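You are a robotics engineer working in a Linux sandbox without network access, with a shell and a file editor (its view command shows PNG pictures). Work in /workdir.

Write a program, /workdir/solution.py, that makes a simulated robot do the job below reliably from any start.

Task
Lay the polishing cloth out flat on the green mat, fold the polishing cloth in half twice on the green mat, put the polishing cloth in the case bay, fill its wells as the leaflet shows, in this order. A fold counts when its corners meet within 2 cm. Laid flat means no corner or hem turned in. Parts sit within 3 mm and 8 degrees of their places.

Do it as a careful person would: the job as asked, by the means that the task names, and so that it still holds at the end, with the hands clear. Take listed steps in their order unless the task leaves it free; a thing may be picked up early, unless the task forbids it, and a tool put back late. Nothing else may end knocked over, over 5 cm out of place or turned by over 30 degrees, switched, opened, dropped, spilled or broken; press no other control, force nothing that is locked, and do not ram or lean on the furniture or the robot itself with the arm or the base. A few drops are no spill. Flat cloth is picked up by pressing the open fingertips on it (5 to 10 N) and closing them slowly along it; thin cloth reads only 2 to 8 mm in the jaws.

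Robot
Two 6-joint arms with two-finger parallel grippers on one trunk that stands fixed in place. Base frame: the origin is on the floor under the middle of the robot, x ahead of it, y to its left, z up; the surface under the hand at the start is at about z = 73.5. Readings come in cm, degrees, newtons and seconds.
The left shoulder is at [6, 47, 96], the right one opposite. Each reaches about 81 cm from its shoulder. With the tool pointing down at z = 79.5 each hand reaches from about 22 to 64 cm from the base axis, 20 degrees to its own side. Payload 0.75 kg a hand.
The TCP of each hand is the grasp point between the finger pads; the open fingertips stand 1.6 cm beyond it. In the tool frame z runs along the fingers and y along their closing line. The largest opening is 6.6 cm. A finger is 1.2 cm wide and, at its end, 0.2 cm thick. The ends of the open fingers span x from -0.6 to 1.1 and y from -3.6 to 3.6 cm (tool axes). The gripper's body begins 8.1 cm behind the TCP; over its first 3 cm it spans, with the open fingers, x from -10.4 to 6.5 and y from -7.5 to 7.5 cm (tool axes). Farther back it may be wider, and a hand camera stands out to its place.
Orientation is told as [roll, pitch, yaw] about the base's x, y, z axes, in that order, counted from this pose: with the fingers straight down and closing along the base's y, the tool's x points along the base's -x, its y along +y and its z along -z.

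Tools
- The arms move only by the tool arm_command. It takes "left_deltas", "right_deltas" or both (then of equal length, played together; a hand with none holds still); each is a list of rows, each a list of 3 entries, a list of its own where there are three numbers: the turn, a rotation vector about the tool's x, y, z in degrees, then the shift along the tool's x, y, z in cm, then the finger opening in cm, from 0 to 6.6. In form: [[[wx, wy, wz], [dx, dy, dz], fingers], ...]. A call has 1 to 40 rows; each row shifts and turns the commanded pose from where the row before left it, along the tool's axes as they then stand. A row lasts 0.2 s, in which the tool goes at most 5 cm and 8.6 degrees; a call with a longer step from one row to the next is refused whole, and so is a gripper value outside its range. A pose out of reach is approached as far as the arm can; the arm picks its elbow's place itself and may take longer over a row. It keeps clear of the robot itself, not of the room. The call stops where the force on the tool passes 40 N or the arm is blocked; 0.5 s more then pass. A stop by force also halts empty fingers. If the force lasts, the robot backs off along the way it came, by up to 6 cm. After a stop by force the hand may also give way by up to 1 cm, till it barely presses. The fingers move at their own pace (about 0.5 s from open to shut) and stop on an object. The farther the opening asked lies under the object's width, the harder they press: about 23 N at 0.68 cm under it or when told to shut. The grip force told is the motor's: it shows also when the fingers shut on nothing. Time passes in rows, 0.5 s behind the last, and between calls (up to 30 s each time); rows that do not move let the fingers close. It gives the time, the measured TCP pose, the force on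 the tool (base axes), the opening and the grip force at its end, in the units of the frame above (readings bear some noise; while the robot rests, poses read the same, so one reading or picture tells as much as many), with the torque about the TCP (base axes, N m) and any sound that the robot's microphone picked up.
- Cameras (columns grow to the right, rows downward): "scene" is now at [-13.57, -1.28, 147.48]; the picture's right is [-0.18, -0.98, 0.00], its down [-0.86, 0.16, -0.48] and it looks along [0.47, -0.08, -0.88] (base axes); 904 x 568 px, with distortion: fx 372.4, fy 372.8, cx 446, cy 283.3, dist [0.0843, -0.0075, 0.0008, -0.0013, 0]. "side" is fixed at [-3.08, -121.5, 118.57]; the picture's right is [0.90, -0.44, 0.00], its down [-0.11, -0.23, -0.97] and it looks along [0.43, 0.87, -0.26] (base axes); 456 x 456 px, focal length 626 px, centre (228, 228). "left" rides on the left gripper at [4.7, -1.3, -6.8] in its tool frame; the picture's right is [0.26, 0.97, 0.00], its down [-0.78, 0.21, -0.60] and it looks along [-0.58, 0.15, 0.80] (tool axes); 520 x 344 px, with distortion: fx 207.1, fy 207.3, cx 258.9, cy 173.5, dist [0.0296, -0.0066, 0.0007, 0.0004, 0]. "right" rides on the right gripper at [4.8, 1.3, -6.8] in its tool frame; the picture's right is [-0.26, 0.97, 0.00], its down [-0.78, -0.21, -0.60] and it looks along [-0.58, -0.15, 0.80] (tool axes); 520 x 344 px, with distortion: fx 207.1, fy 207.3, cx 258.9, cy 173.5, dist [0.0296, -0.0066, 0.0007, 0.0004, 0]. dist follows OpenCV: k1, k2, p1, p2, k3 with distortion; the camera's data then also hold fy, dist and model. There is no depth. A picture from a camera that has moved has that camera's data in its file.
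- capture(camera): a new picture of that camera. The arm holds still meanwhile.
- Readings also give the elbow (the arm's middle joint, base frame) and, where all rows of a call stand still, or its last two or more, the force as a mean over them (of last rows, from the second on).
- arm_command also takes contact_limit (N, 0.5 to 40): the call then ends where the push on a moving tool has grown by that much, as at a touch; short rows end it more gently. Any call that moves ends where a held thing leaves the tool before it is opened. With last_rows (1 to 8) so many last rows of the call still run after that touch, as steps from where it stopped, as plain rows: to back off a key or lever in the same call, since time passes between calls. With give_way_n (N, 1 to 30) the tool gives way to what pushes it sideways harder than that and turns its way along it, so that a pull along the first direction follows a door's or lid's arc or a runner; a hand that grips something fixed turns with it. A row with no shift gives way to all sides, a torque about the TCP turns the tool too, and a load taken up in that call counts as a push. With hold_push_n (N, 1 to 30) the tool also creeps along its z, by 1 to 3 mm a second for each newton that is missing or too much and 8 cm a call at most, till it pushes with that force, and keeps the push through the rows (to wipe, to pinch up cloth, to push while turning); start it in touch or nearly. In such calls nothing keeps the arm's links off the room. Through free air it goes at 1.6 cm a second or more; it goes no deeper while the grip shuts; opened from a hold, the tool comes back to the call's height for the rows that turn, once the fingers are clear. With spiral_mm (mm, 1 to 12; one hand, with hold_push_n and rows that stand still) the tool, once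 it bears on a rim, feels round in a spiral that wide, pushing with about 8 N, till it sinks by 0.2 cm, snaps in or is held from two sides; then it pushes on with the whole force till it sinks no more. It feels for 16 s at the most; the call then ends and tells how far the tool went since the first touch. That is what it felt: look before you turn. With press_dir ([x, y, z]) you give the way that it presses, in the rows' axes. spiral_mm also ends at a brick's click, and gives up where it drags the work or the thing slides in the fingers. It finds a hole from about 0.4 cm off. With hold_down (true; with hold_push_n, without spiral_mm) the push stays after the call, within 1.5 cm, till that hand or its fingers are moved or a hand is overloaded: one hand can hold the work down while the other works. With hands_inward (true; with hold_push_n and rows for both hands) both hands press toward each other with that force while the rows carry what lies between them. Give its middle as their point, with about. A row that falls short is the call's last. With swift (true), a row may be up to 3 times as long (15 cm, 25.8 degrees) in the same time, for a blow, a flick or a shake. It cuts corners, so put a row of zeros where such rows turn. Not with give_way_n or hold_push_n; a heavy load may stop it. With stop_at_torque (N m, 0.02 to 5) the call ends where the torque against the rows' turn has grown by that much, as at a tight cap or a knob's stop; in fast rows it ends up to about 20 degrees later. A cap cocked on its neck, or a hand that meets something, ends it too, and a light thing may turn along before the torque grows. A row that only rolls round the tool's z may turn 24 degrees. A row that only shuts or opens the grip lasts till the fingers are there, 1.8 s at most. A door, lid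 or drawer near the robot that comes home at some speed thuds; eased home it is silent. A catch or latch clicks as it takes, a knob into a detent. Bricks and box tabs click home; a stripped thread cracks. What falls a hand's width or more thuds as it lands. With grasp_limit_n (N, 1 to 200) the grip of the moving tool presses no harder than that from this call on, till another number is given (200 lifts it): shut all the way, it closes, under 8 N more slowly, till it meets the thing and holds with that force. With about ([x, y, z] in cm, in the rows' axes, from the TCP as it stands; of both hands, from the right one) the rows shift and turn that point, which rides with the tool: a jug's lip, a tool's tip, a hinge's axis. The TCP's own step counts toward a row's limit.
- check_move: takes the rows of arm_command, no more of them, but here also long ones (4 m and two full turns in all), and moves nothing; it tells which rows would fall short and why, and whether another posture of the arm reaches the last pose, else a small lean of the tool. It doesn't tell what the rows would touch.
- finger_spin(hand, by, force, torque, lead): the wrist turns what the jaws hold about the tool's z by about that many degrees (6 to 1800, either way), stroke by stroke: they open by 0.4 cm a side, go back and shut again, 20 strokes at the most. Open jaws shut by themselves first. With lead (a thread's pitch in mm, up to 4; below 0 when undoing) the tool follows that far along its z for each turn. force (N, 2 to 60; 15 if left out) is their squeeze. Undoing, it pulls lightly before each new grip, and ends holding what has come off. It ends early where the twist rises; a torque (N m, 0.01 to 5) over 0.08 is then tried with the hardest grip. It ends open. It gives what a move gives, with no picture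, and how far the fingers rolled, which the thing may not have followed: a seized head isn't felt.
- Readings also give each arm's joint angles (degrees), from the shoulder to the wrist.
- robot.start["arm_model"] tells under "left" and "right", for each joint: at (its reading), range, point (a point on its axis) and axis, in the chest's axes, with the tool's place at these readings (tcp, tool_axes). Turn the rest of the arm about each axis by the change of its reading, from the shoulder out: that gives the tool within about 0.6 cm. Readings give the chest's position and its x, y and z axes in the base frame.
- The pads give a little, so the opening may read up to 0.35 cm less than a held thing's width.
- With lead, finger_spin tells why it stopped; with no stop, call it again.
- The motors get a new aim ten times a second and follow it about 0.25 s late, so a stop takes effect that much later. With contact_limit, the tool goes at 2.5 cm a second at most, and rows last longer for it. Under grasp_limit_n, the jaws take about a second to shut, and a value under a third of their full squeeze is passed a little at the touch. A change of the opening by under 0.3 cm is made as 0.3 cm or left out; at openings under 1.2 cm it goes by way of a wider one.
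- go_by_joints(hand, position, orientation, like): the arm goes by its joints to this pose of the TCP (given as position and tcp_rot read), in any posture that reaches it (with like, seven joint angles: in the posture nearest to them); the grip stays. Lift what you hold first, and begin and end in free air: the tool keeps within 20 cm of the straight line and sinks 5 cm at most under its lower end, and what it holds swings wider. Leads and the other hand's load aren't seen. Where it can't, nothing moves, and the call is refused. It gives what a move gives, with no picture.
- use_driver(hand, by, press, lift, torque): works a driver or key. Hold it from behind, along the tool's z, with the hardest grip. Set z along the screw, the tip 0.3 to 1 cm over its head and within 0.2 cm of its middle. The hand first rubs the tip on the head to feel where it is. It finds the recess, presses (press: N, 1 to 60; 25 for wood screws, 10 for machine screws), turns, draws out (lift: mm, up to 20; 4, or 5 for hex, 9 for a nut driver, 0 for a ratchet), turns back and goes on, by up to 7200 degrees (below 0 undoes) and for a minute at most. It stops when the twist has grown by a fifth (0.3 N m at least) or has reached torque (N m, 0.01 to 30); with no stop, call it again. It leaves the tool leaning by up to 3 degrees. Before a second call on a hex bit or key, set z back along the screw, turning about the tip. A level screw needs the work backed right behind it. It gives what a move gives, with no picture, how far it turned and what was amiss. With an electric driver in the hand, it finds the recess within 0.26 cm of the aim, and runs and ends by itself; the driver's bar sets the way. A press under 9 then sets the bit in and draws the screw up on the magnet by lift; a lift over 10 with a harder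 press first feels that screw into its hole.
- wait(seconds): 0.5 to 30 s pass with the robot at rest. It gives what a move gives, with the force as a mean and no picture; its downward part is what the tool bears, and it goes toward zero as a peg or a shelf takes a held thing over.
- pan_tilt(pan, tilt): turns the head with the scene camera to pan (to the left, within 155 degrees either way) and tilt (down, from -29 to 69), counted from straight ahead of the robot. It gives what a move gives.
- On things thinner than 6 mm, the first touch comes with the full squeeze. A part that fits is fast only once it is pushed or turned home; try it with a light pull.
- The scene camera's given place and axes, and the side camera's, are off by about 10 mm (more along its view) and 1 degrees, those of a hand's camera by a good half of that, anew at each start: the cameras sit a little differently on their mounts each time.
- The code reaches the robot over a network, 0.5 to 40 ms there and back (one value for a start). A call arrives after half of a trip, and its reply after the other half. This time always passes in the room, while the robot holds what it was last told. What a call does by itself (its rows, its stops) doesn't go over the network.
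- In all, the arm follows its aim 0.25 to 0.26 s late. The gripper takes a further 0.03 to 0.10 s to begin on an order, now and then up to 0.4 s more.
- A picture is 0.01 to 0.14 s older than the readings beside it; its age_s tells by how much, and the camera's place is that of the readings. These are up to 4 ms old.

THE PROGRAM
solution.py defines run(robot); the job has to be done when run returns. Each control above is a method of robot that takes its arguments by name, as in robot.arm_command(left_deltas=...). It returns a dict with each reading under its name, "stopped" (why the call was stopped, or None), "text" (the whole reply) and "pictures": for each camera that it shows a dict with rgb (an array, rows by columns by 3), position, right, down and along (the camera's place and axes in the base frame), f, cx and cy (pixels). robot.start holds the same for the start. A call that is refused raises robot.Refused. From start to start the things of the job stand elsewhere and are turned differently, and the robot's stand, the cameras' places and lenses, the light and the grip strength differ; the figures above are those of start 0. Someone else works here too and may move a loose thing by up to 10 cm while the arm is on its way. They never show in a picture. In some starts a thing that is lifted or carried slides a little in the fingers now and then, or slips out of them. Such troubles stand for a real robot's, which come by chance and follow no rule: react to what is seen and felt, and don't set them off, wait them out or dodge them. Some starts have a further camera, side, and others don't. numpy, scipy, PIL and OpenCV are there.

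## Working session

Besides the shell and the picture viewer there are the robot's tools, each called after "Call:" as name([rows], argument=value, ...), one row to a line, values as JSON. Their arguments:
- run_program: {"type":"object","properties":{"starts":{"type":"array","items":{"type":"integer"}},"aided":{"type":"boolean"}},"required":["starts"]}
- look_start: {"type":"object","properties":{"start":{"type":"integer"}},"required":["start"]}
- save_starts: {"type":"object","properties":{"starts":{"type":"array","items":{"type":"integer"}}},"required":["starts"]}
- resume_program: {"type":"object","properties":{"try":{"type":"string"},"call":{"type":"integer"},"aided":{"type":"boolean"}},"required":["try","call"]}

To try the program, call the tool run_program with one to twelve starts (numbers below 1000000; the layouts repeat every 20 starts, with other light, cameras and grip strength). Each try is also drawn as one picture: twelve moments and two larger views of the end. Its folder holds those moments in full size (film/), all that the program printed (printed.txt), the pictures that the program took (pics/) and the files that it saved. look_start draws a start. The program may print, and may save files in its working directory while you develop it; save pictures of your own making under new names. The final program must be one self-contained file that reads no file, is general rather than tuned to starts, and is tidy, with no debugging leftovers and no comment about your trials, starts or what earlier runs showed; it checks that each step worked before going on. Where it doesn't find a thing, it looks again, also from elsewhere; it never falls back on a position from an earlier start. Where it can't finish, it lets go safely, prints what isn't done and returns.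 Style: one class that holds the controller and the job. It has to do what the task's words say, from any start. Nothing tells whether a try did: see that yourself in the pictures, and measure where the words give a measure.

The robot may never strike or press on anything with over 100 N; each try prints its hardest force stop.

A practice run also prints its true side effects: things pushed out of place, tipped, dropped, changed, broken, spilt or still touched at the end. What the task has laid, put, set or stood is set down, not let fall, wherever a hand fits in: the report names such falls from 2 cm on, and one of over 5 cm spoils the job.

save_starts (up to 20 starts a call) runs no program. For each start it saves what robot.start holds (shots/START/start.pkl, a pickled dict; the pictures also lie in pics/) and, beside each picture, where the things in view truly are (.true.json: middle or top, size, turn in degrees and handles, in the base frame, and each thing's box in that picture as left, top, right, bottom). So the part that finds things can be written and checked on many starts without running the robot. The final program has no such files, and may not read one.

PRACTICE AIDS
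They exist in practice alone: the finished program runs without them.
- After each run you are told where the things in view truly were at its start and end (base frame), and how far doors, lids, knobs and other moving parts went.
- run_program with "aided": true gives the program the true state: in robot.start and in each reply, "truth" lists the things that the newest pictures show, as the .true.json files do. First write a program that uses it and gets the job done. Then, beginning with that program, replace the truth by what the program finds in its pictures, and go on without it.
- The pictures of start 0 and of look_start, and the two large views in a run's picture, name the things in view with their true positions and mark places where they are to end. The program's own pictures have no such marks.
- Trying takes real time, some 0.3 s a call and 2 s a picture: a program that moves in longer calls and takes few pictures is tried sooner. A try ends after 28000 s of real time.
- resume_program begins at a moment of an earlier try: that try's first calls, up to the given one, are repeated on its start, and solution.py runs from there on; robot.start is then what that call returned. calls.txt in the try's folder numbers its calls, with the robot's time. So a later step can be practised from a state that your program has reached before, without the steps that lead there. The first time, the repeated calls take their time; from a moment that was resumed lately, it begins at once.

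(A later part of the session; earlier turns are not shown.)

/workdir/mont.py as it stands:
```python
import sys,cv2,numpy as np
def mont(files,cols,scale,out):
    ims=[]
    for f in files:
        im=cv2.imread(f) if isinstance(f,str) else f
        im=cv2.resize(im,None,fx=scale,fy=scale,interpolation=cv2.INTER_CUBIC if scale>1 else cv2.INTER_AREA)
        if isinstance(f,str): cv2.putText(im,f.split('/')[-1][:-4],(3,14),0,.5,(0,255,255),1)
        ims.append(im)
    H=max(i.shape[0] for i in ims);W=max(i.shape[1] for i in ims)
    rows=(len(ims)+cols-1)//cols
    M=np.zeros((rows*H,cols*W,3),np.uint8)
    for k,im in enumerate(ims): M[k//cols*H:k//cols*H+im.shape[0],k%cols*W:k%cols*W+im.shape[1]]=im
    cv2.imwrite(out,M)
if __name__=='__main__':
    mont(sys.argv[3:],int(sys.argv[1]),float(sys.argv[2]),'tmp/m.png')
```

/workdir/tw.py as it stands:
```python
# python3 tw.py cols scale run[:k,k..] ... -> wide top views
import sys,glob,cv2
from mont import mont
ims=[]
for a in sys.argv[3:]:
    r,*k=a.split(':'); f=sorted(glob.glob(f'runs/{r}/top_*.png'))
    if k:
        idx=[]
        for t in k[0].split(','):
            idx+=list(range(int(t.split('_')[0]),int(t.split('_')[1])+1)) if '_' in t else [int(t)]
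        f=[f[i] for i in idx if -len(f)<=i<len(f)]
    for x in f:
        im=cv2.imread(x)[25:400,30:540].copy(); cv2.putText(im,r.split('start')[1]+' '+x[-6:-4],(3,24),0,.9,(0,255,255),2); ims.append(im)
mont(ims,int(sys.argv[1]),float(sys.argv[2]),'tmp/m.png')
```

Call:
run_program(starts=[200,201,202,206,207,208,209,211], aided=true)

```text
start 200: the program ran to its end; ended at 284 s after 223 calls; force stops 0; side effects: none; picture: runs/080_start200/film.png
truly, at the start (base frame, cm): polishing cloth middle [51.6, 38.3, 74.9], its own corners [[55.9, 45.3, 72.0], [48.5, 39.7, 73.6], [42.5, 30.1, 73.6], [62.6, 35.6, 73.6]], 27% lying open; green mat top [51.0, 6.0, 73.7], turned -90.0 degrees; case bay top [56.5, -25.0, 73.9], turned -90.0 degrees; lens spray middle [32.7, -27.9, 77.9], turned 76.0 degrees; dust blower middle [41.3, -27.2, 77.9], turned -83.0 degrees; swab tube middle [33.1, -17.2, 77.3], turned -169.0 degrees; dusting brush middle [42.0, -33.4, 77.1], turned -109.0 degrees; grease pot middle [41.3, -20.6, 75.3], turned 159.0 degrees; colour filter middle [36.6, -38.0, 75.1], turned -121.0 degrees; colour filter middle [49.2, -49.6, 75.1], turned 172.0 degrees; optics care case middle [56.5, -30.0, 74.7], turned -90.0 degrees; narrow copper plate middle [37.0, -49.5, 74.9], turned -90.0 degrees; wide copper plate middle [37.0, -54.5, 74.9], turned -90.0 degrees
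truly, at the end (base frame, cm): polishing cloth middle [52.2, 10.0, 73.9], its own corners [[38.1, 23.6, 73.8], [38.8, -4.6, 73.8], [64.4, -4.9, 74.6], [65.9, 23.8, 74.1]], 89% lying open; green mat top [51.0, 6.0, 73.7], turned -90.0 degrees; case bay top [56.5, -25.0, 73.9], turned -90.0 degrees; lens spray middle [32.7, -27.9, 77.9], turned 76.0 degrees; dust blower middle [41.3, -27.2, 77.9], turned -83.0 degrees; swab tube middle [33.1, -17.2, 77.3], turned -169.0 degrees; dusting brush middle [42.0, -33.4, 77.1], turned -109.0 degrees; grease pot middle [41.3, -20.6, 75.3], turned 159.0 degrees; colour filter middle [36.6, -38.0, 75.1], turned -121.0 degrees; colour filter middle [49.2, -49.6, 75.1], turned 172.0 degrees; narrow copper plate middle [37.0, -49.5, 74.9], turned -90.0 degrees; wide copper plate middle [37.0, -54.5, 74.9], turned -90.0 degrees; plate rest middle [37.0, -58.5, 74.1], turned 0.0 degrees; wide copper plate middle [37.0, -61.3, 74.9], turned -90.0 degrees; narrow copper plate middle [37.0, -66.7, 74.9], turned -90.0 degrees; lower cell frame middle [47.0, -60.0, 74.1], turned -90.0 degrees

start 201: the program ran to its end; ended at 349 s after 244 calls; force stops 0; side effects: none; picture: runs/080_start201/film.png
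truly, at the start (base frame, cm): polishing cloth middle [57.3, 41.9, 75.0], its own corners [[62.3, 47.9, 74.1], [54.1, 44.9, 73.6], [45.7, 33.3, 74.2], [68.7, 41.2, 73.6]], 32% lying open; green mat top [51.0, 16.0, 73.7], turned -90.0 degrees; case bay top [56.5, -15.0, 73.9], turned -90.0 degrees; lens spray middle [42.1, -30.5, 77.9], turned -99.0 degrees; dust blower middle [40.8, -15.4, 77.9], turned -153.0 degrees; swab tube middle [33.8, -9.8, 77.3], turned 54.0 degrees; dusting brush middle [32.0, -18.3, 77.1], turned -76.0 degrees; grease pot middle [38.0, -21.5, 75.3], turned -94.0 degrees; colour filter middle [40.7, -8.1, 75.1], turned 174.0 degrees; colour filter middle [35.4, -27.6, 75.1], turned -119.0 degrees; optics care case middle [56.5, -20.0, 74.7], turned -90.0 degrees; narrow copper plate middle [37.0, -39.5, 74.9], turned -90.0 degrees; wide copper plate middle [37.0, -44.5, 74.9], turned -90.0 degrees
truly, at the end (base frame, cm): polishing cloth middle [49.7, 13.5, 74.0], its own corners [[59.5, 28.7, 75.8], [36.5, 26.6, 75.4], [36.1, -2.5, 74.1], [58.8, 1.8, 74.5]], 88% lying open; green mat top [51.0, 16.0, 73.7], turned -90.0 degrees; case bay top [56.3, -15.4, 73.9], turned -90.0 degrees; lens spray middle [42.1, -30.5, 77.9], turned -99.0 degrees; dust blower middle [40.8, -15.4, 77.9], turned -153.0 degrees; swab tube middle [33.8, -9.8, 77.3], turned 54.0 degrees; dusting brush middle [32.0, -18.3, 77.1], turned -76.0 degrees; grease pot middle [38.0, -21.5, 75.3], turned -94.0 degrees; colour filter middle [40.7, -8.1, 75.1], turned 174.0 degrees; colour filter middle [35.4, -27.6, 75.1], turned -119.0 degrees; wide copper plate middle [37.0, -44.5, 74.9], turned -90.0 degrees; wide copper plate middle [37.0, -51.3, 74.9], turned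 -90.0 degrees; plate rest middle [37.0, -48.5, 74.1], turned 0.0 degrees; narrow copper plate middle [37.0, -39.5, 74.9], turned -90.0 degrees; narrow copper plate middle [37.0, -56.7, 74.9], turned -90.0 degrees; lower cell frame middle [47.0, -50.0, 74.1], turned -90.0 degrees

start 202: the program ran to its end; ended at 350 s after 255 calls; force stops 0; side effects: none; picture: runs/080_start202/film.png
truly, at the start (base frame, cm): polishing cloth middle [46.0, 44.3, 74.4], its own corners [[39.6, 51.6, 64.7], [42.0, 45.5, 73.6], [42.3, 31.7, 73.6], [53.0, 46.0, 73.8]], 24% lying open; green mat top [46.0, 11.0, 73.7], turned -90.0 degrees; case bay top [51.5, -20.0, 73.9], turned -90.0 degrees; lens spray middle [27.3, -31.9, 77.9], turned 96.0 degrees; dust blower middle [34.7, -25.3, 77.9], turned -6.0 degrees; swab tube middle [39.6, -44.9, 77.3], turned 174.0 degrees; dusting brush middle [33.4, -31.0, 77.1], turned 92.0 degrees; grease pot middle [27.3, -12.3, 75.3], turned -8.0 degrees; colour filter middle [34.8, -18.8, 75.1], turned -117.0 degrees; colour filter middle [34.9, -37.1, 75.1], turned 33.0 degrees; optics care case middle [51.5, -25.0, 74.7], turned -90.0 degrees; narrow copper plate middle [32.0, -44.5, 74.9], turned -90.0 degrees; wide copper plate middle [32.0, -49.5, 74.9], turned -90.0 degrees
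truly, at the end (base frame, cm): polishing cloth middle [46.4, 1.0, 75.3], its own corners [[38.0, 4.6, 74.4], [41.0, -0.7, 77.2], [47.7, 7.4, 75.1], [44.3, -1.5, 73.8]], 19% lying open; green mat top [46.0, 11.0, 73.7], turned -90.0 degrees; case bay top [51.5, -20.0, 73.9], turned -90.0 degrees; lens spray middle [27.3, -31.9, 77.9], turned 96.0 degrees; dust blower middle [34.7, -25.3, 77.9], turned -6.0 degrees; swab tube middle [39.6, -44.9, 77.3], turned 174.0 degrees; dusting brush middle [33.4, -31.0, 77.1], turned 92.0 degrees; grease pot middle [27.3, -12.3, 75.3], turned -8.0 degrees; colour filter middle [34.8, -18.8, 75.1], turned -117.0 degrees; colour filter middle [34.9, -37.1, 75.1], turned 33.0 degrees; narrow copper plate middle [32.0, -44.5, 74.9], turned -90.0 degrees; wide copper plate middle [32.0, -49.5, 74.9], turned -90.0 degrees; plate rest middle [32.0, -53.5, 74.1], turned 0.0 degrees; wide copper plate middle [32.0, -56.3, 74.9], turned -90.0 degrees; narrow copper plate middle [32.0, -61.7, 74.9], turned -90.0 degrees; lower cell frame middle [42.0, -55.0, 74.1], turned -90.0 degrees

start 206: the program ran to its end; ended at 453 s after 344 calls; force stops 0; side effects: none; picture: runs/080_start206/film.png
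truly, at the start (base frame, cm): polishing cloth middle [48.9, 33.3, 75.1], its own corners [[54.1, 39.4, 74.1], [46.3, 36.4, 73.6], [38.2, 24.5, 73.8], [60.5, 33.7, 73.6]], 31% lying open; green mat top [46.0, 6.0, 73.7], turned -90.0 degrees; case bay top [51.5, -25.0, 73.9], turned -90.0 degrees; lens spray middle [27.2, -37.1, 77.9], turned 3.0 degrees; dust blower middle [35.7, -38.6, 77.9], turned -172.0 degrees; swab tube middle [27.4, -18.0, 77.3], turned 63.0 degrees; dusting brush middle [33.2, -16.8, 77.1], turned 59.0 degrees; grease pot middle [36.1, -29.6, 75.3], turned 61.0 degrees; colour filter middle [42.8, -48.6, 75.1], turned 167.0 degrees; colour filter middle [29.3, -22.8, 75.1], turned -178.0 degrees; optics care case middle [51.5, -30.0, 74.7], turned -90.0 degrees; narrow copper plate middle [32.0, -49.5, 74.9], turned -90.0 degrees
truly, at the end (base frame, cm): polishing cloth middle [47.7, 7.1, 74.1], its own corners [[60.8, 23.5, 74.1], [32.8, 17.6, 75.2], [35.0, -9.2, 74.3], [58.0, -4.8, 75.2]], 84% lying open; green mat top [46.0, 6.0, 73.7], turned -90.0 degrees; case bay top [51.5, -25.0, 73.9], turned -90.0 degrees; lens spray middle [27.2, -37.1, 77.9], turned 3.0 degrees; dust blower middle [35.7, -38.6, 77.9], turned -172.0 degrees; swab tube middle [27.4, -18.0, 77.3], turned 63.0 degrees; dusting brush middle [33.2, -16.8, 77.1], turned 59.0 degrees; grease pot middle [36.1, -29.6, 75.3], turned 61.0 degrees; colour filter middle [42.8, -48.6, 75.1], turned 167.0 degrees; colour filter middle [29.3, -22.8, 75.1], turned -178.0 degrees; narrow copper plate middle [32.0, -49.5, 74.9], turned -90.0 degrees; wide copper plate middle [32.0, -54.5, 74.9], turned -90.0 degrees; plate rest middle [32.0, -58.5, 74.1], turned 0.0 degrees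; wide copper plate middle [32.0, -61.3, 74.9], turned -90.0 degrees; narrow copper plate middle [32.0, -66.7, 74.9], turned -90.0 degrees; lower cell frame middle [42.0, -60.0, 74.1], turned -90.0 degrees

start 207: the program ran to its end; ended at 345 s after 277 calls; force stops 0; side effects: none; picture: runs/080_start207/film.png
truly, at the start (base frame, cm): polishing cloth middle [44.8, 22.6, 75.2], its own corners [[48.9, 28.4, 74.7], [41.8, 24.7, 73.6], [36.3, 14.6, 73.8], [55.6, 21.6, 73.6]], 25% lying open; green mat top [51.0, -4.0, 73.7], turned -90.0 degrees; case bay top [56.5, -35.0, 73.9], turned -90.0 degrees; lens spray middle [33.5, -46.0, 77.9], turned -143.0 degrees; dust blower middle [41.6, -35.1, 77.9], turned -109.0 degrees; swab tube middle [30.6, -26.1, 77.3], turned -20.0 degrees; dusting brush middle [32.9, -50.8, 77.1], turned 14.0 degrees; grease pot middle [36.7, -27.6, 75.3], turned 53.0 degrees; colour filter middle [40.0, -41.1, 75.1], turned -78.0 degrees; colour filter middle [34.5, -39.5, 75.1], turned -114.0 degrees; optics care case middle [56.5, -40.0, 74.7], turned -90.0 degrees; narrow copper plate middle [37.0, -59.5, 74.9], turned -90.0 degrees; wide copper plate middle [37.0, -64.5, 74.9], turned -90.0 degrees; plate rest middle [37.0, -68.5, 74.1], turned 0.0 degrees; leaflet middle [81.0, -27.8, 86.8], turned -91.0 degrees; lower cell frame middle [47.0, -70.0, 74.1], turned -90.0 degrees
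truly, at the end (base frame, cm): polishing cloth middle [40.1, -1.2, 74.2], its own corners [[48.7, 11.0, 73.8], [46.0, -15.0, 73.8], [45.6, -14.8, 74.5], [48.2, 11.0, 74.3]], 45% lying open; green mat top [51.0, -4.0, 73.7], turned -90.0 degrees; case bay top [56.5, -35.0, 73.9], turned -90.0 degrees; lens spray middle [33.5, -46.0, 77.9], turned -143.0 degrees; dust blower middle [41.6, -35.1, 77.9], turned -109.0 degrees; swab tube middle [30.6, -26.1, 77.3], turned -20.0 degrees; dusting brush middle [32.9, -50.8, 77.1], turned 14.0 degrees; grease pot middle [36.7, -27.6, 75.3], turned 53.0 degrees; colour filter middle [40.0, -41.1, 75.1], turned -78.0 degrees; colour filter middle [34.5, -39.5, 75.1], turned -114.0 degrees; narrow copper plate middle [37.0, -59.5, 74.9], turned -90.0 degrees; wide copper plate middle [37.0, -64.5, 74.9], turned -90.0 degrees; plate rest middle [37.0, -68.5, 74.1], turned 0.0 degrees; wide copper plate middle [37.0, -71.3, 74.9], turned -90.0 degrees; narrow copper plate middle [37.0, -76.7, 74.9], turned -90.0 degrees; lower cell frame middle [47.0, -70.0, 74.1], turned -90.0 degrees

start 208: the program ran to its end; ended at 343 s after 270 calls; force stops 0; side effects: none; picture: runs/080_start208/film.png
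truly, at the start (base frame, cm): polishing cloth middle [43.5, 29.1, 75.1], its own corners [[48.3, 34.5, 74.0], [40.3, 31.5, 73.6], [32.0, 20.9, 73.6], [55.7, 27.6, 73.6]], 31% lying open; green mat top [46.0, 1.0, 73.7], turned -90.0 degrees; case bay top [51.5, -30.0, 73.9], turned -90.0 degrees; lens spray middle [36.2, -36.2, 77.9], turned -44.0 degrees; dust blower middle [35.5, -45.2, 77.9], turned -137.0 degrees; swab tube middle [37.6, -53.6, 77.3], turned 157.0 degrees; dusting brush middle [30.1, -23.6, 77.1], turned -164.0 degrees; grease pot middle [35.0, -22.9, 75.3], turned 93.0 degrees; colour filter middle [29.3, -41.5, 75.1], turned 104.0 degrees; colour filter middle [33.7, -29.1, 75.1], turned -3.0 degrees; optics care case middle [51.5, -35.0, 74.7], turned -90.0 degrees; narrow copper plate middle [32.0, -54.5, 74.9], turned -90.0 degrees; wide copper plate middle [32.0, -59.5, 74.9], turned -90.0 degrees; leaflet middle [77.5, -18.1, 86.8], turned -89.0 degrees; lower cell frame middle [42.0, -65.0, 74.1], turned -90.0 degrees; plate rest middle [32.0, -63.5, 74.1], turned 0.0 degrees
truly, at the end (base frame, cm): polishing cloth middle [36.8, 1.5, 74.1], its own corners [[42.5, 16.0, 73.8], [43.4, -13.3, 73.8], [45.3, -11.1, 74.1], [41.6, 16.3, 73.9]], 47% lying open; green mat top [46.0, 1.0, 73.7], turned -90.0 degrees; case bay top [51.5, -30.0, 73.9], turned -90.0 degrees; lens spray middle [36.2, -36.2, 77.9], turned -44.0 degrees; dust blower middle [35.5, -45.2, 77.9], turned -137.0 degrees; swab tube middle [37.6, -53.6, 77.3], turned 157.0 degrees; dusting brush middle [30.1, -23.6, 77.1], turned -164.0 degrees; grease pot middle [35.0, -22.9, 75.3], turned 93.0 degrees; colour filter middle [29.3, -41.5, 75.1], turned 104.0 degrees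; colour filter middle [33.7, -29.1, 75.1], turned -3.0 degrees; narrow copper plate middle [32.0, -54.5, 74.9], turned -90.0 degrees; wide copper plate middle [32.0, -59.5, 74.9], turned -90.0 degrees; plate rest middle [32.0, -63.5, 74.1], turned 0.0 degrees; wide copper plate middle [32.0, -66.3, 74.9], turned -90.0 degrees; optics care case middle [51.5, -35.0, 74.7], turned -90.0 degrees; lower cell frame middle [42.0, -65.0, 74.1], turned -90.0 degrees

start 209: the program ran to its end; ended at 348 s after 289 calls; force stops 0; side effects: none; picture: runs/080_start209/film.png
truly, at the start (base frame, cm): polishing cloth middle [46.9, 38.5, 74.6], its own corners [[44.4, 47.0, 64.6], [43.6, 41.1, 73.6], [36.6, 28.2, 73.6], [57.8, 37.0, 73.6]], 31% lying open; green mat top [46.0, 6.0, 73.7], turned -90.0 degrees; case bay top [51.5, -25.0, 73.9], turned -90.0 degrees; lens spray middle [29.2, -36.9, 77.9], turned -79.0 degrees; dust blower middle [36.0, -15.1, 77.9], turned 148.0 degrees; swab tube middle [37.0, -43.7, 77.3], turned -107.0 degrees; dusting brush middle [29.4, -15.5, 77.1], turned -39.0 degrees; grease pot middle [34.1, -27.8, 75.3], turned -68.0 degrees; colour filter middle [29.7, -42.1, 75.1], turned 100.0 degrees; colour filter middle [31.7, -21.4, 75.1], turned 43.0 degrees; optics care case middle [51.5, -30.0, 74.7], turned -90.0 degrees; narrow copper plate middle [32.0, -49.5, 74.9], turned -90.0 degrees; wide copper plate middle [32.0, -54.5, 74.9], turned -90.0 degrees; lower cell frame middle [42.0, -60.0, 74.1], turned -90.0 degrees; upper cell frame middle [51.0, -60.0, 74.0], turned -90.0 degrees; plate rest middle [32.0, -58.5, 74.1], turned 0.0 degrees
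truly, at the end (base frame, cm): polishing cloth middle [36.7, 8.2, 74.0], its own corners [[43.3, 22.1, 73.8], [42.5, -7.5, 73.8], [45.5, -5.4, 74.2], [43.4, 23.8, 74.3]], 53% lying open; green mat top [46.0, 6.0, 73.7], turned -90.0 degrees; case bay top [51.5, -25.0, 73.9], turned -90.0 degrees; lens spray middle [29.2, -36.9, 77.9], turned -79.0 degrees; dust blower middle [36.0, -15.1, 77.9], turned 148.0 degrees; swab tube middle [37.0, -43.7, 77.3], turned -107.0 degrees; dusting brush middle [29.4, -15.5, 77.1], turned -39.0 degrees; grease pot middle [34.1, -27.8, 75.3], turned -68.0 degrees; colour filter middle [29.7, -42.1, 75.1], turned 100.0 degrees; colour filter middle [31.7, -21.4, 75.1], turned 43.0 degrees; narrow copper plate middle [32.0, -49.5, 74.9], turned -90.0 degrees; wide copper plate middle [32.0, -54.5, 74.9], turned -90.0 degrees; plate rest middle [32.0, -58.5, 74.1], turned 0.0 degrees; wide copper plate middle [32.0, -61.3, 74.9], turned -90.0 degrees; narrow copper plate middle [32.0, -66.7, 74.9], turned -90.0 degrees; lower cell frame middle [42.0, -60.0, 74.1], turned -90.0 degrees

start 211: the program ran to its end; ended at 274 s after 215 calls; force stops 0; side effects: none; picture: runs/080_start211/film.png
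truly, at the start (base frame, cm): polishing cloth middle [51.0, 36.2, 75.2], its own corners [[56.2, 41.9, 74.3], [47.5, 38.7, 73.6], [40.8, 27.7, 73.9], [62.0, 33.3, 73.6]], 28% lying open; green mat top [51.0, 11.0, 73.7], turned -90.0 degrees; case bay top [56.5, -20.0, 73.9], turned -90.0 degrees; lens spray middle [39.2, -21.0, 77.9], turned -94.0 degrees; dust blower middle [41.4, -31.5, 77.9], turned 17.0 degrees; swab tube middle [43.1, -42.2, 77.3], turned -54.0 degrees; dusting brush middle [41.6, -13.8, 77.1], turned -69.0 degrees; grease pot middle [49.8, -44.0, 75.3], turned 5.0 degrees; colour filter middle [32.0, -37.3, 75.1], turned -30.0 degrees; colour filter middle [35.0, -28.4, 75.1], turned -117.0 degrees; narrow copper plate middle [37.0, -44.5, 74.9], turned -90.0 degrees; optics care case middle [56.5, -25.0, 74.7], turned -90.0 degrees; wide copper plate middle [37.0, -49.5, 74.9], turned -90.0 degrees; plate rest middle [37.0, -53.5, 74.1], turned 0.0 degrees
truly, at the end (base frame, cm): polishing cloth middle [40.4, 7.3, 74.1], its own corners [[45.0, 22.2, 73.8], [45.3, -7.4, 73.8], [48.3, -6.5, 73.8], [47.7, 21.8, 73.8]], 52% lying open; green mat top [51.0, 11.0, 73.7], turned -90.0 degrees; case bay top [56.5, -20.0, 73.9], turned -90.0 degrees; lens spray middle [39.2, -21.0, 77.9], turned -94.0 degrees; dust blower middle [41.4, -31.5, 77.9], turned 17.0 degrees; swab tube middle [43.1, -42.2, 77.3], turned -54.0 degrees; dusting brush middle [41.6, -13.8, 77.1], turned -69.0 degrees; grease pot middle [49.8, -44.0, 75.3], turned 5.0 degrees; colour filter middle [32.0, -37.3, 75.1], turned -30.0 degrees; colour filter middle [35.0, -28.4, 75.1], turned -117.0 degrees; narrow copper plate middle [37.0, -44.5, 74.9], turned -90.0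 degrees; wide copper plate middle [37.0, -49.5, 74.9], turned -90.0 degrees; wide copper plate middle [37.0, -56.3, 74.9], turned -90.0 degrees; plate rest middle [37.0, -53.5, 74.1], turned 0.0 degrees; narrow copper plate middle [37.0, -61.7, 74.9], turned -90.0 degrees; lower cell frame middle [47.0, -55.0, 74.1], turned -90.0 degrees
```

```bash
cd /workdir; for r in runs/080_*; do echo "== $r"; grep -h "^R \|NOTE\|STOP\|SPREAD\|Trace" $r/log.txt | cut -c1-130; done; rm -f tmp/m.png; python3 tw.py 6 0.47 080_start200:2_7 080_start207:2_7 080_start208:2_7 080_start209:2_7 080_start211:2_7 080_start206:2_7
```

```text
== runs/080_start200
R lay a812 nrfl [27.8 28.3 29.  29.6] diag [39.3 41.8] z [0.3 1.3 0.9 0.1] top 1.9 #2
R smooth135 a718 nrfl [27.7 28.8 27.1 27.4] diag [35.6 42.6] z [0.3 1.  0.9 0.1] top 1.4 #3
R smooth45 a805 nrfl [27.8 28.9 29.2 28.2] diag [41.3 39.4] z [0.2 1.  0.7 0.2] top 1.2 #4
R smooth135 a751 nrfl [28.9 28.9 27.5 27.1] diag [37.  42.3] z [0.3 0.8 0.7 0.1] top 1.3 #5
R smooth45 a768 nrfl [27.2 28.5 27.9 27.3] diag [39.7 38.8] z [0.2 0.9 0.1 0.1] top 1.7 #6
== runs/080_start201
R lay a442 nrfl [ 4.  28.9 36.5 21.5] diag [28.2 25.4] z [ 0.4  0.1  0.5 -0.1] top 3.3 #2
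R lay a296 nrfl [ 4.4 15.4  2.4 20.7] diag [18.7 17.6] z [0.9 1.8 0.1 0.2] top 9.1 #3
R lay a521 nrfl [23.6 27.   9.3 19.1] diag [27.7 19.8] z [0.4 0.1 0.1 0.1] top 2.9 #4
R lay a392 nrfl [ 5.2 25.7 41.6 23.9] diag [24.3 28.1] z [0.2 0.1 0.7 0.8] top 2.1 #5
R lay a561 nrfl [25.2 26.9  9.6 28.2] diag [21.3 36.5] z [0.8 0.1 1.1 1.1] top 4.2 #6
R lay a809 nrfl [23.1 26.9 23.1 29.1] diag [39.  33.4] z [0.4 0.8 2.1 1.7] top 2.1 #7
== runs/080_start202
R lay a155 nrfl [3.5 8.2 4.7 3.3] diag [6.  6.5] z [0.1 0.2 0.6 1.9] top 4.0 #2
R lay a214 nrfl [ 4.7 12.2 13.9  9.1] diag [ 9.3 13. ] z [0.6 2.5 0.6 0.3] top 4.8 #3
R lay a178 nrfl [ 6.6  4.5 18.3 13.8] diag [ 5.3 20.3] z [1.1 0.6 4.4 0.1] top 5.1 #4
R lay a181 nrfl [7.3 4.8 9.4 9.4] diag [ 8.7 10.8] z [0.1 3.4 0.1 1.4] top 4.7 #5
NOTE nopath
R lay a181 nrfl [7.3 4.8 9.4 9.4] diag [ 8.7 10.8] z [0.1 3.4 0.1 1.4] top 4.7 #6
NOTE nopath
R lay a181 nrfl [7.3 4.8 9.4 9.4] diag [ 8.7 10.8] z [0.1 3.4 0.1 1.4] top 4.7 #7
NOTE nopath
R lay a181 nrfl [7.3 4.8 9.4 9.4] diag [ 8.7 10.8] z [0.1 3.4 0.1 1.4] top 4.7 #8
NOTE nopath
R lay a181 nrfl [7.3 4.8 9.4 9.4] diag [ 8.7 10.8] z [0.1 3.4 0.1 1.4] top 4.7 #9
NOTE nopath
R lay a181 nrfl [7.3 4.8 9.4 9.4] diag [ 8.7 10.8] z [0.1 3.4 0.1 1.4] top 4.7 #10
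NOTE nopath
R lay a181 nrfl [7.3 4.8 9.4 9.4] diag [ 8.7 10.8] z [0.1 3.4 0.1 1.4] top 4.7 #11
NOTE nopath
R lay a181 nrfl [7.3 4.8 9.4 9.4] diag [ 8.7 10.8] z [0.1 3.4 0.1 1.4] top 4.7 #12
  [201] STOP stopped in row 1 (left hand): the arm was blocked (arm near the other arm); the commanded pose is now the measured on
NOTE nopath
R lay a171 nrfl [ 6.7  4.8  9.6 10.1] diag [ 8.8 10.7] z [0.7 3.5 0.1 1.4] top 4.6 #13
  [237] STOP stopped in row 1 (left hand): the arm was blocked (arm near the other arm); the commanded pose is now the measured on
  [241] STOP stopped in row 1 (left hand): the arm was blocked (arm near the other arm); the commanded pose is now the measured on
NOTE nopath
R lay a171 nrfl [ 6.7  4.8  9.6 10.1] diag [ 8.8 10.7] z [0.7 3.5 0.1 1.4] top 4.6 #14
== runs/080_start206
NOTE nopath
R lay a250 nrfl [ 8.7 14.   4.7  5.3] diag [ 8.1 13.3] z [1.4 0.2 0.1 0.1] top 5.3 #2
NOTE nopath
R lay a260 nrfl [ 8.8 14.7  5.2  5.5] diag [ 8.7 13.6] z [1.3 0.2 0.1 0.1] top 5.5 #3
R lay a361 nrfl [18.1  5.1 13.7 25.9] diag [21.6 17.4] z [0.1 1.4 0.1 0.1] top 5.1 #4
R lay a715 nrfl [27.6 25.3 23.  28.6] diag [35.9 37.8] z [0.1 1.4 2.5 0.1] top 3.1 #5
R lay a810 nrfl [28.9 26.  28.1 28.4] diag [37.4 41.2] z [1.6 0.2 1.1 1.1] top 1.8 #6
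  [216] STOP stopped in row 2 (right hand): the arm was blocked; the commanded pose is now the measured one
R smooth135 a717 nrfl [27.1 24.8 26.5 27.7] diag [38.5 36.4] z [1.4 0.7 1.2 0.9] top 2.1 #7
R smooth45 a732 nrfl [26.1 24.2 28.4 28.9] diag [33.4 42. ] z [1.4 0.2 1.3 0.7] top 2.0 #8
R smooth135 a752 nrfl [26.3 26.  27.9 25.5] diag [38.8 35.9] z [1.5 0.3 1.6 0.4] top 2.4 #9
R smooth45 a745 nrfl [26.9 23.4 28.5 28.6] diag [33.7 41.7] z [1.5 0.6 1.5 0.4] top 2.2 #10
== runs/080_start207
R lay a763 nrfl [27.  28.1 28.5 29.6] diag [38.5 41.4] z [0.2 2.5 0.6 0.1] top 2.5 #2
R smooth135 a707 nrfl [27.6 29.5 26.9 26.4] diag [35.9 41.9] z [0.2 0.6 0.5 0.1] top 2.1 #3
  [119] STOP stopped in row 4 (left hand): the held thing left the tool; the commanded pose is now the measured one
R smooth45 a816 nrfl [28.7 29.  29.3 28.8] diag [42.3 39.5] z [ 0.2  0.7  0.2 -0.1] top 0.9 #4
R smooth135 a721 nrfl [28.8 29.3 26.5 26.5] diag [36.6 41.7] z [ 0.2  0.4  0.4 -0.1] top 1.8 #5
R smooth45 a763 nrfl [27.2 26.7 29.3 29.7] diag [39.1 40.6] z [-0.1  0.1  0.8  0. ] top 1.9 #6
R fold1 [0.51 0.98 0.98 0.51] w 15.2 #7
== runs/080_start208
R lay a777 nrfl [28.5 27.4 28.4 29.5] diag [39.  41.5] z [0.3 1.5 0.1 0.1] top 2.0 #2
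R smooth135 a728 nrfl [28.4 27.5 27.9 27.7] diag [36.2 42.4] z [0.3 1.  0.1 0.1] top 1.5 #3
R smooth45 a861 nrfl [29.5 29.4 29.4 29.2] diag [41.6 41.5] z [-0.1  0.8  0.1 -0.1] top 0.8 #4
R smooth135 a726 nrfl [29.  29.  26.9 26.6] diag [36.1 42.5] z [ 0.2  0.6  0.1 -0.1] top 1.3 #5
R smooth45 a822 nrfl [28.4 28.4 29.3 29.6] diag [40.  41.8] z [0.1 0.2 0.6 0.1] top 0.7 #6
R fold1 [0.32 0.92 0.92 0.32] w 15.2 #7
== runs/080_start209
R lay a822 nrfl [29.7 28.1 28.5 29.4] diag [42.  39.8] z [0.1 0.2 1.5 1. ] top 1.8 #2
R smooth135 a688 nrfl [26.1 29.  27.7 24.8] diag [40.6 35.2] z [0.1 0.2 1.8 0.8] top 2.6 #3
R smooth45 a761 nrfl [27.  27.1 29.5 29.1] diag [38.3 41.3] z [0.1 0.2 0.8 0.5] top 1.6 #4
R smooth135 a726 nrfl [26.2 29.4 29.2 26.9] diag [41.7 37.1] z [0.1 0.1 0.6 0.3] top 2.0 #5
R smooth45 a791 nrfl [28.1 28.  29.6 29.1] diag [39.4 41.7] z [0.1 0.1 0.5 0.4] top 1.2 #6
R fold1 [1.92 3.47 3.47 1.92] w 16.0 #7
  [270] STOP stopped in row 1 (left hand): the arm was blocked (arm near the other arm); the commanded pose is now the measured on
  [272] STOP stopped in row 2 (left hand): the arm was blocked (arm near the other arm); the commanded pose is now the measured on
  [274] STOP stopped in row 1 (left hand): the arm was blocked (arm near the other arm); the commanded pose is now the measured on
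  [278] STOP stopped in row 1 (left hand): the arm was blocked (arm near the other arm); the commanded pose is now the measured on
== runs/080_start211
R lay a773 nrfl [29.5 26.  26.5 29.7] diag [39.6 39.2] z [0.1 0.2 0.1 0.1] top 2.5 #2
NOTE nostroke
R smooth135 a773 nrfl [29.5 26.  26.5 29.7] diag [39.6 39.2] z [0.1 0.2 0.1 0.1] top 2.5 #3
R smooth45 a773 nrfl [28.2 27.7 26.8 29.1] diag [36.3 42.5] z [0.1 0.1 0.1 0.4] top 1.6 #4
NOTE nostroke
R smooth135 a773 nrfl [28.2 27.7 26.8 29.1] diag [36.3 42.5] z [0.1 0.1 0.1 0.4] top 1.6 #5
R smooth45 a767 nrfl [27.  27.8 28.  29.2] diag [36.7 42.3] z [0.1 0.2 0.1 0.3] top 1.6 #6
R fold1 [3.42 3.35 3.35 3.42] w 16.2 #7
```

View /workdir/tmp/m.png

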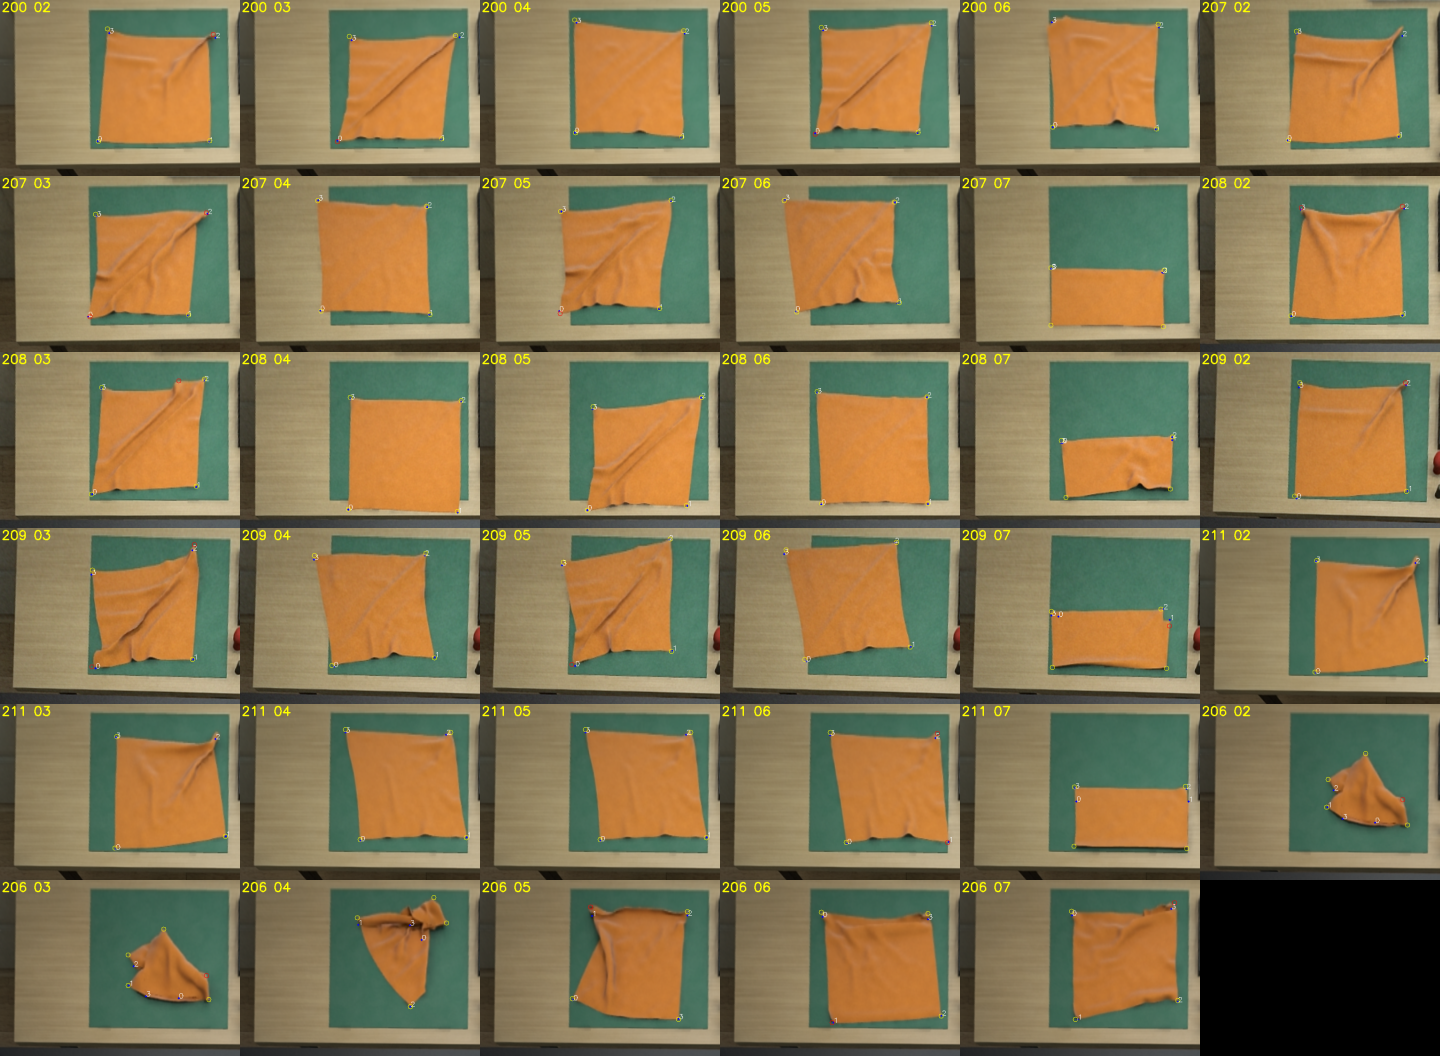

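```bash
cd /workdir; for r in 211 209 207; do echo == $r; grep -A14 "SNAP 6" runs/080_start$r/log.txt | grep -v "^ \+area\|^R\|strip at" | cut -c1-260; done; grep "stroke " runs/080_start208/log.txt | cut -c1-200 | head -4; rm -f tmp/m.png; python3 tw.py 6 0.47 080_start201:0_5 080_start202:0_5 080_start206:0_5 080_start200:0_1 080_start207:0_1 080_start211:0_1
```

```text
== 211
[148] SNAP 6 see t=193.3 [[-16.3, 8.5, 0.1], [-15.8, -18.5, 0.2], [11.8, -15.1, 0.1], [12.6, 12.9, 0.3]] top 75.3 open 0.88
[150] edge 28.44 t=196.9
[150] middle [-1.33 12.84  0.05] [-2.19 10.77  0.05] t=196.9
[151] edge 27.65 t=196.9
[151] middle [ -1.42 -16.96   0.1 ] [ -2.84 -17.03   0.1 ] t=196.9
[162] pinch t=211.8 | l at [-2.8  9.6  1.5] lag [0.7 0.1 1.2] yaw -91 lean 2 F [-0.5, -0.2, -5.6] op 0.21 gf 33.1 | r at [ -3.3 -16.2   1.1] lag [0.5 0.3 1.7] yaw 90 lean 5 F [4.8, 3.8, -5.4] op 0.29 gf 3.5
[170] laid t=223.4 | l at [-16.7  10.7   1.3] lag [-0.1  0.1 -0.3] yaw -90 lean 1 F [-4.7, 6.0, 2.6] op 0.21 gf 33.3 | r at [-16.7 -17.1   1.1] lag [-0.1  0.3 -0.1] yaw 91 lean 0 F [-6.4, -9.4, 2.1] op 0.29 gf 3.9
[174] SNAP 7 see t=229.6 [[-5.0, 11.3, 0.1], [-5.0, -18.5, 0.1], [-1.7, -17.9, 0.1], [-1.6, 11.7, 0.2]] top 75.0 open 0.57
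  [193] TEXT left hand out of reach, approached as far as the arm can: row 1 (row 1: the arm would meet the other arm; short by 0.3 cm and 0.0 degrees)
  [194] TEXT left hand out of reach, approached as far as the arm can: row 1 (row 1: the arm would meet the other arm; short by 0.4 cm and 0.0 degrees)
== 209
[212] SNAP 6 see t=256.1 [[-14.6, 19.3, 0.1], [-10.7, -8.5, 0.1], [17.0, -4.2, 0.5], [13.9, 25.2, 0.4]] top 74.9 open 0.92
[214] edge 29.22 t=260.0
[214] middle [ 0.52 22.19  0.1 ] [-0.06 21.79  0.1 ] t=260.0
[215] edge 27.58 t=260.0
[215] middle [ 3.14 -6.5   0.1 ] [ 1.61 -5.55  0.1 ] t=260.0
[227] pinch t=275.2 | l at [-0.2 20.4  2. ] lag [0.3 0.3 0.7] yaw -85 lean 1 F [8.1, -4.7, -5.6] op 0.31 gf 2.8 | r at [ 1.  -5.   0.8] lag [0.5 0.5 2.1] yaw 95 lean 26 F [0.7, -0.2, -5.4] op 0.27 gf 4.8
[236] laid t=288.2 | l at [-15.5  15.6   1.4] lag [ 0.1  0.3 -0.4] yaw -90 lean 1 F [-4.8, 4.0, 3.1] op 0.27 gf 2.7 | r at [-15.1 -11.9   1.2] lag [-0.3 -0.  -0.2] yaw 91 lean 1 F [-4.6, -6.6, 2.1] op 0.27 gf 4.9
[240] SNAP 7 see t=294.6 [[-2.7, 16.1, 0.1], [-3.6, -13.6, 0.1], [-0.7, -11.8, 0.7], [-2.4, 17.9, 0.7]] top 75.2 open 0.53
  [257] TEXT left hand out of reach, approached as far as the arm can: row 1 (row 1: the arm would meet the other arm; short by 0.4 cm and 0.0 degrees)
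  [258] TEXT left hand out of reach, approached as far as the arm can: row 1 (row 1: the arm would meet the other arm; short by 0.4 cm and 0.0 degrees)
== 207
[204] SNAP 6 see t=252.9 [[-15.0, 22.2, -0.1], [-12.9, -4.9, 0.1], [13.8, -4.3, 0.8], [14.6, 25.0, 0.0]] top 75.6 open 0.89
[206] edge 29.29 t=256.3
[206] middle [-0.5 23.5  0.1] [-0.79 23.65  0.1 ] t=256.3
[207] edge 27.13 t=256.3
[207] middle [ 0.57 -4.77  0.1 ] [-0.54 -3.78  0.1 ] t=256.3
[220] pinch t=273.3 | l at [-1.  22.6  1.9] lag [ 0.2 -0.1  0.8] yaw -88 lean 0 F [9.2, -6.2, -5.1] op 0.27 gf 6.8 | r at [-0.6 -3.   2.4] lag [0.  0.3 0.4] yaw 93 lean 7 F [4.9, 3.7, -5.9] op 0.29 gf 2.6
[229] laid t=285.3 | l at [-17.4  17.1   1.2] lag [-0.4 -0.1 -0.2] yaw -90 lean 2 F [-4.4, 5.4, 2.6] op 0.27 gf 7.5 | r at [-17.4 -10.8   2.5] lag [-0.4 -0.2 -1.5] yaw 91 lean 1 F [-5.2, -6.2, 2.2] op 0.28 gf 3.0
[233] SNAP 7 see t=293.4 [[-3.8, 17.8, 0.1], [-4.8, -11.9, 0.1], [-4.8, -11.5, 1.0], [-3.9, 18.1, 0.5]] top 74.7 open 0.51
[250] slid [-1.54  0.11  0.01] t=310.8
[266] pinch t=326.5 | l at [-4.1  3.4  1.5] lag [-0.1 -0.5  1.4] yaw -1 lean 20 F [13.0, -19.0, -5.0] op 0.17 gf 21.8 | r at [-16.3   2.9   2.6] lag [-0.5  0.1  0.4] yaw -1 lean 37 F [4.7, 11.2, -7.7] op 0.19 gf 22.6
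[81] stroke 8.0/-0.0/0.07/F11 7.7/0.2/0.06/F9 6.5/0.3/0.09/F9 5.2/0.5/0.05/F9 3.3/0.3/0.06/F8 1.8/0.3/0.06/F10 0.7/0.4/0.05/F10 -2.5/-0.3/-0.06/F8 t=113.5 | r at [ 15.3 -14.6   0.2] lag [ 0.5 -2.3 -1.
[96] stroke 8.2/-0.0/0.21/F10 7.2/-0.1/0.24/F3 5.7/-0.2/0.22/F4 3.9/-0.3/0.26/F6 2.1/-0.2/0.25/F8 0.3/-0.2/0.20/F9 t=128.2 | l at [-17.1  19.    0.3] lag [-1.8  1.3 -1.2] yaw -45 lean 3 F [10.2, -7.5,
[117] stroke 8.0/-0.0/0.04/F13 7.9/-0.2/0.05/F16 7.5/-0.7/0.06/F16 6.3/-0.8/0.08/F6 5.3/-0.8/0.07/F15 3.7/-0.7/0.08/F18 1.1/-0.2/0.09/F12 -0.7/0.2/0.10/F11 t=154.7 | l at [17.3 17.   0.4] lag [ 2.   5
[133] stroke 8.1/0.0/0.03/F15 7.6/0.1/0.08/F6 6.1/0.2/0.08/F7 4.4/0.2/0.08/F11 2.7/0.1/0.11/F11 1.0/0.0/0.11/F15 0.2/-0.0/0.13/F14 t=170.9 | r at [-15.8 -10.8   0.2] lag [-3.  -1.3 -2. ] yaw 50 lean 5
```

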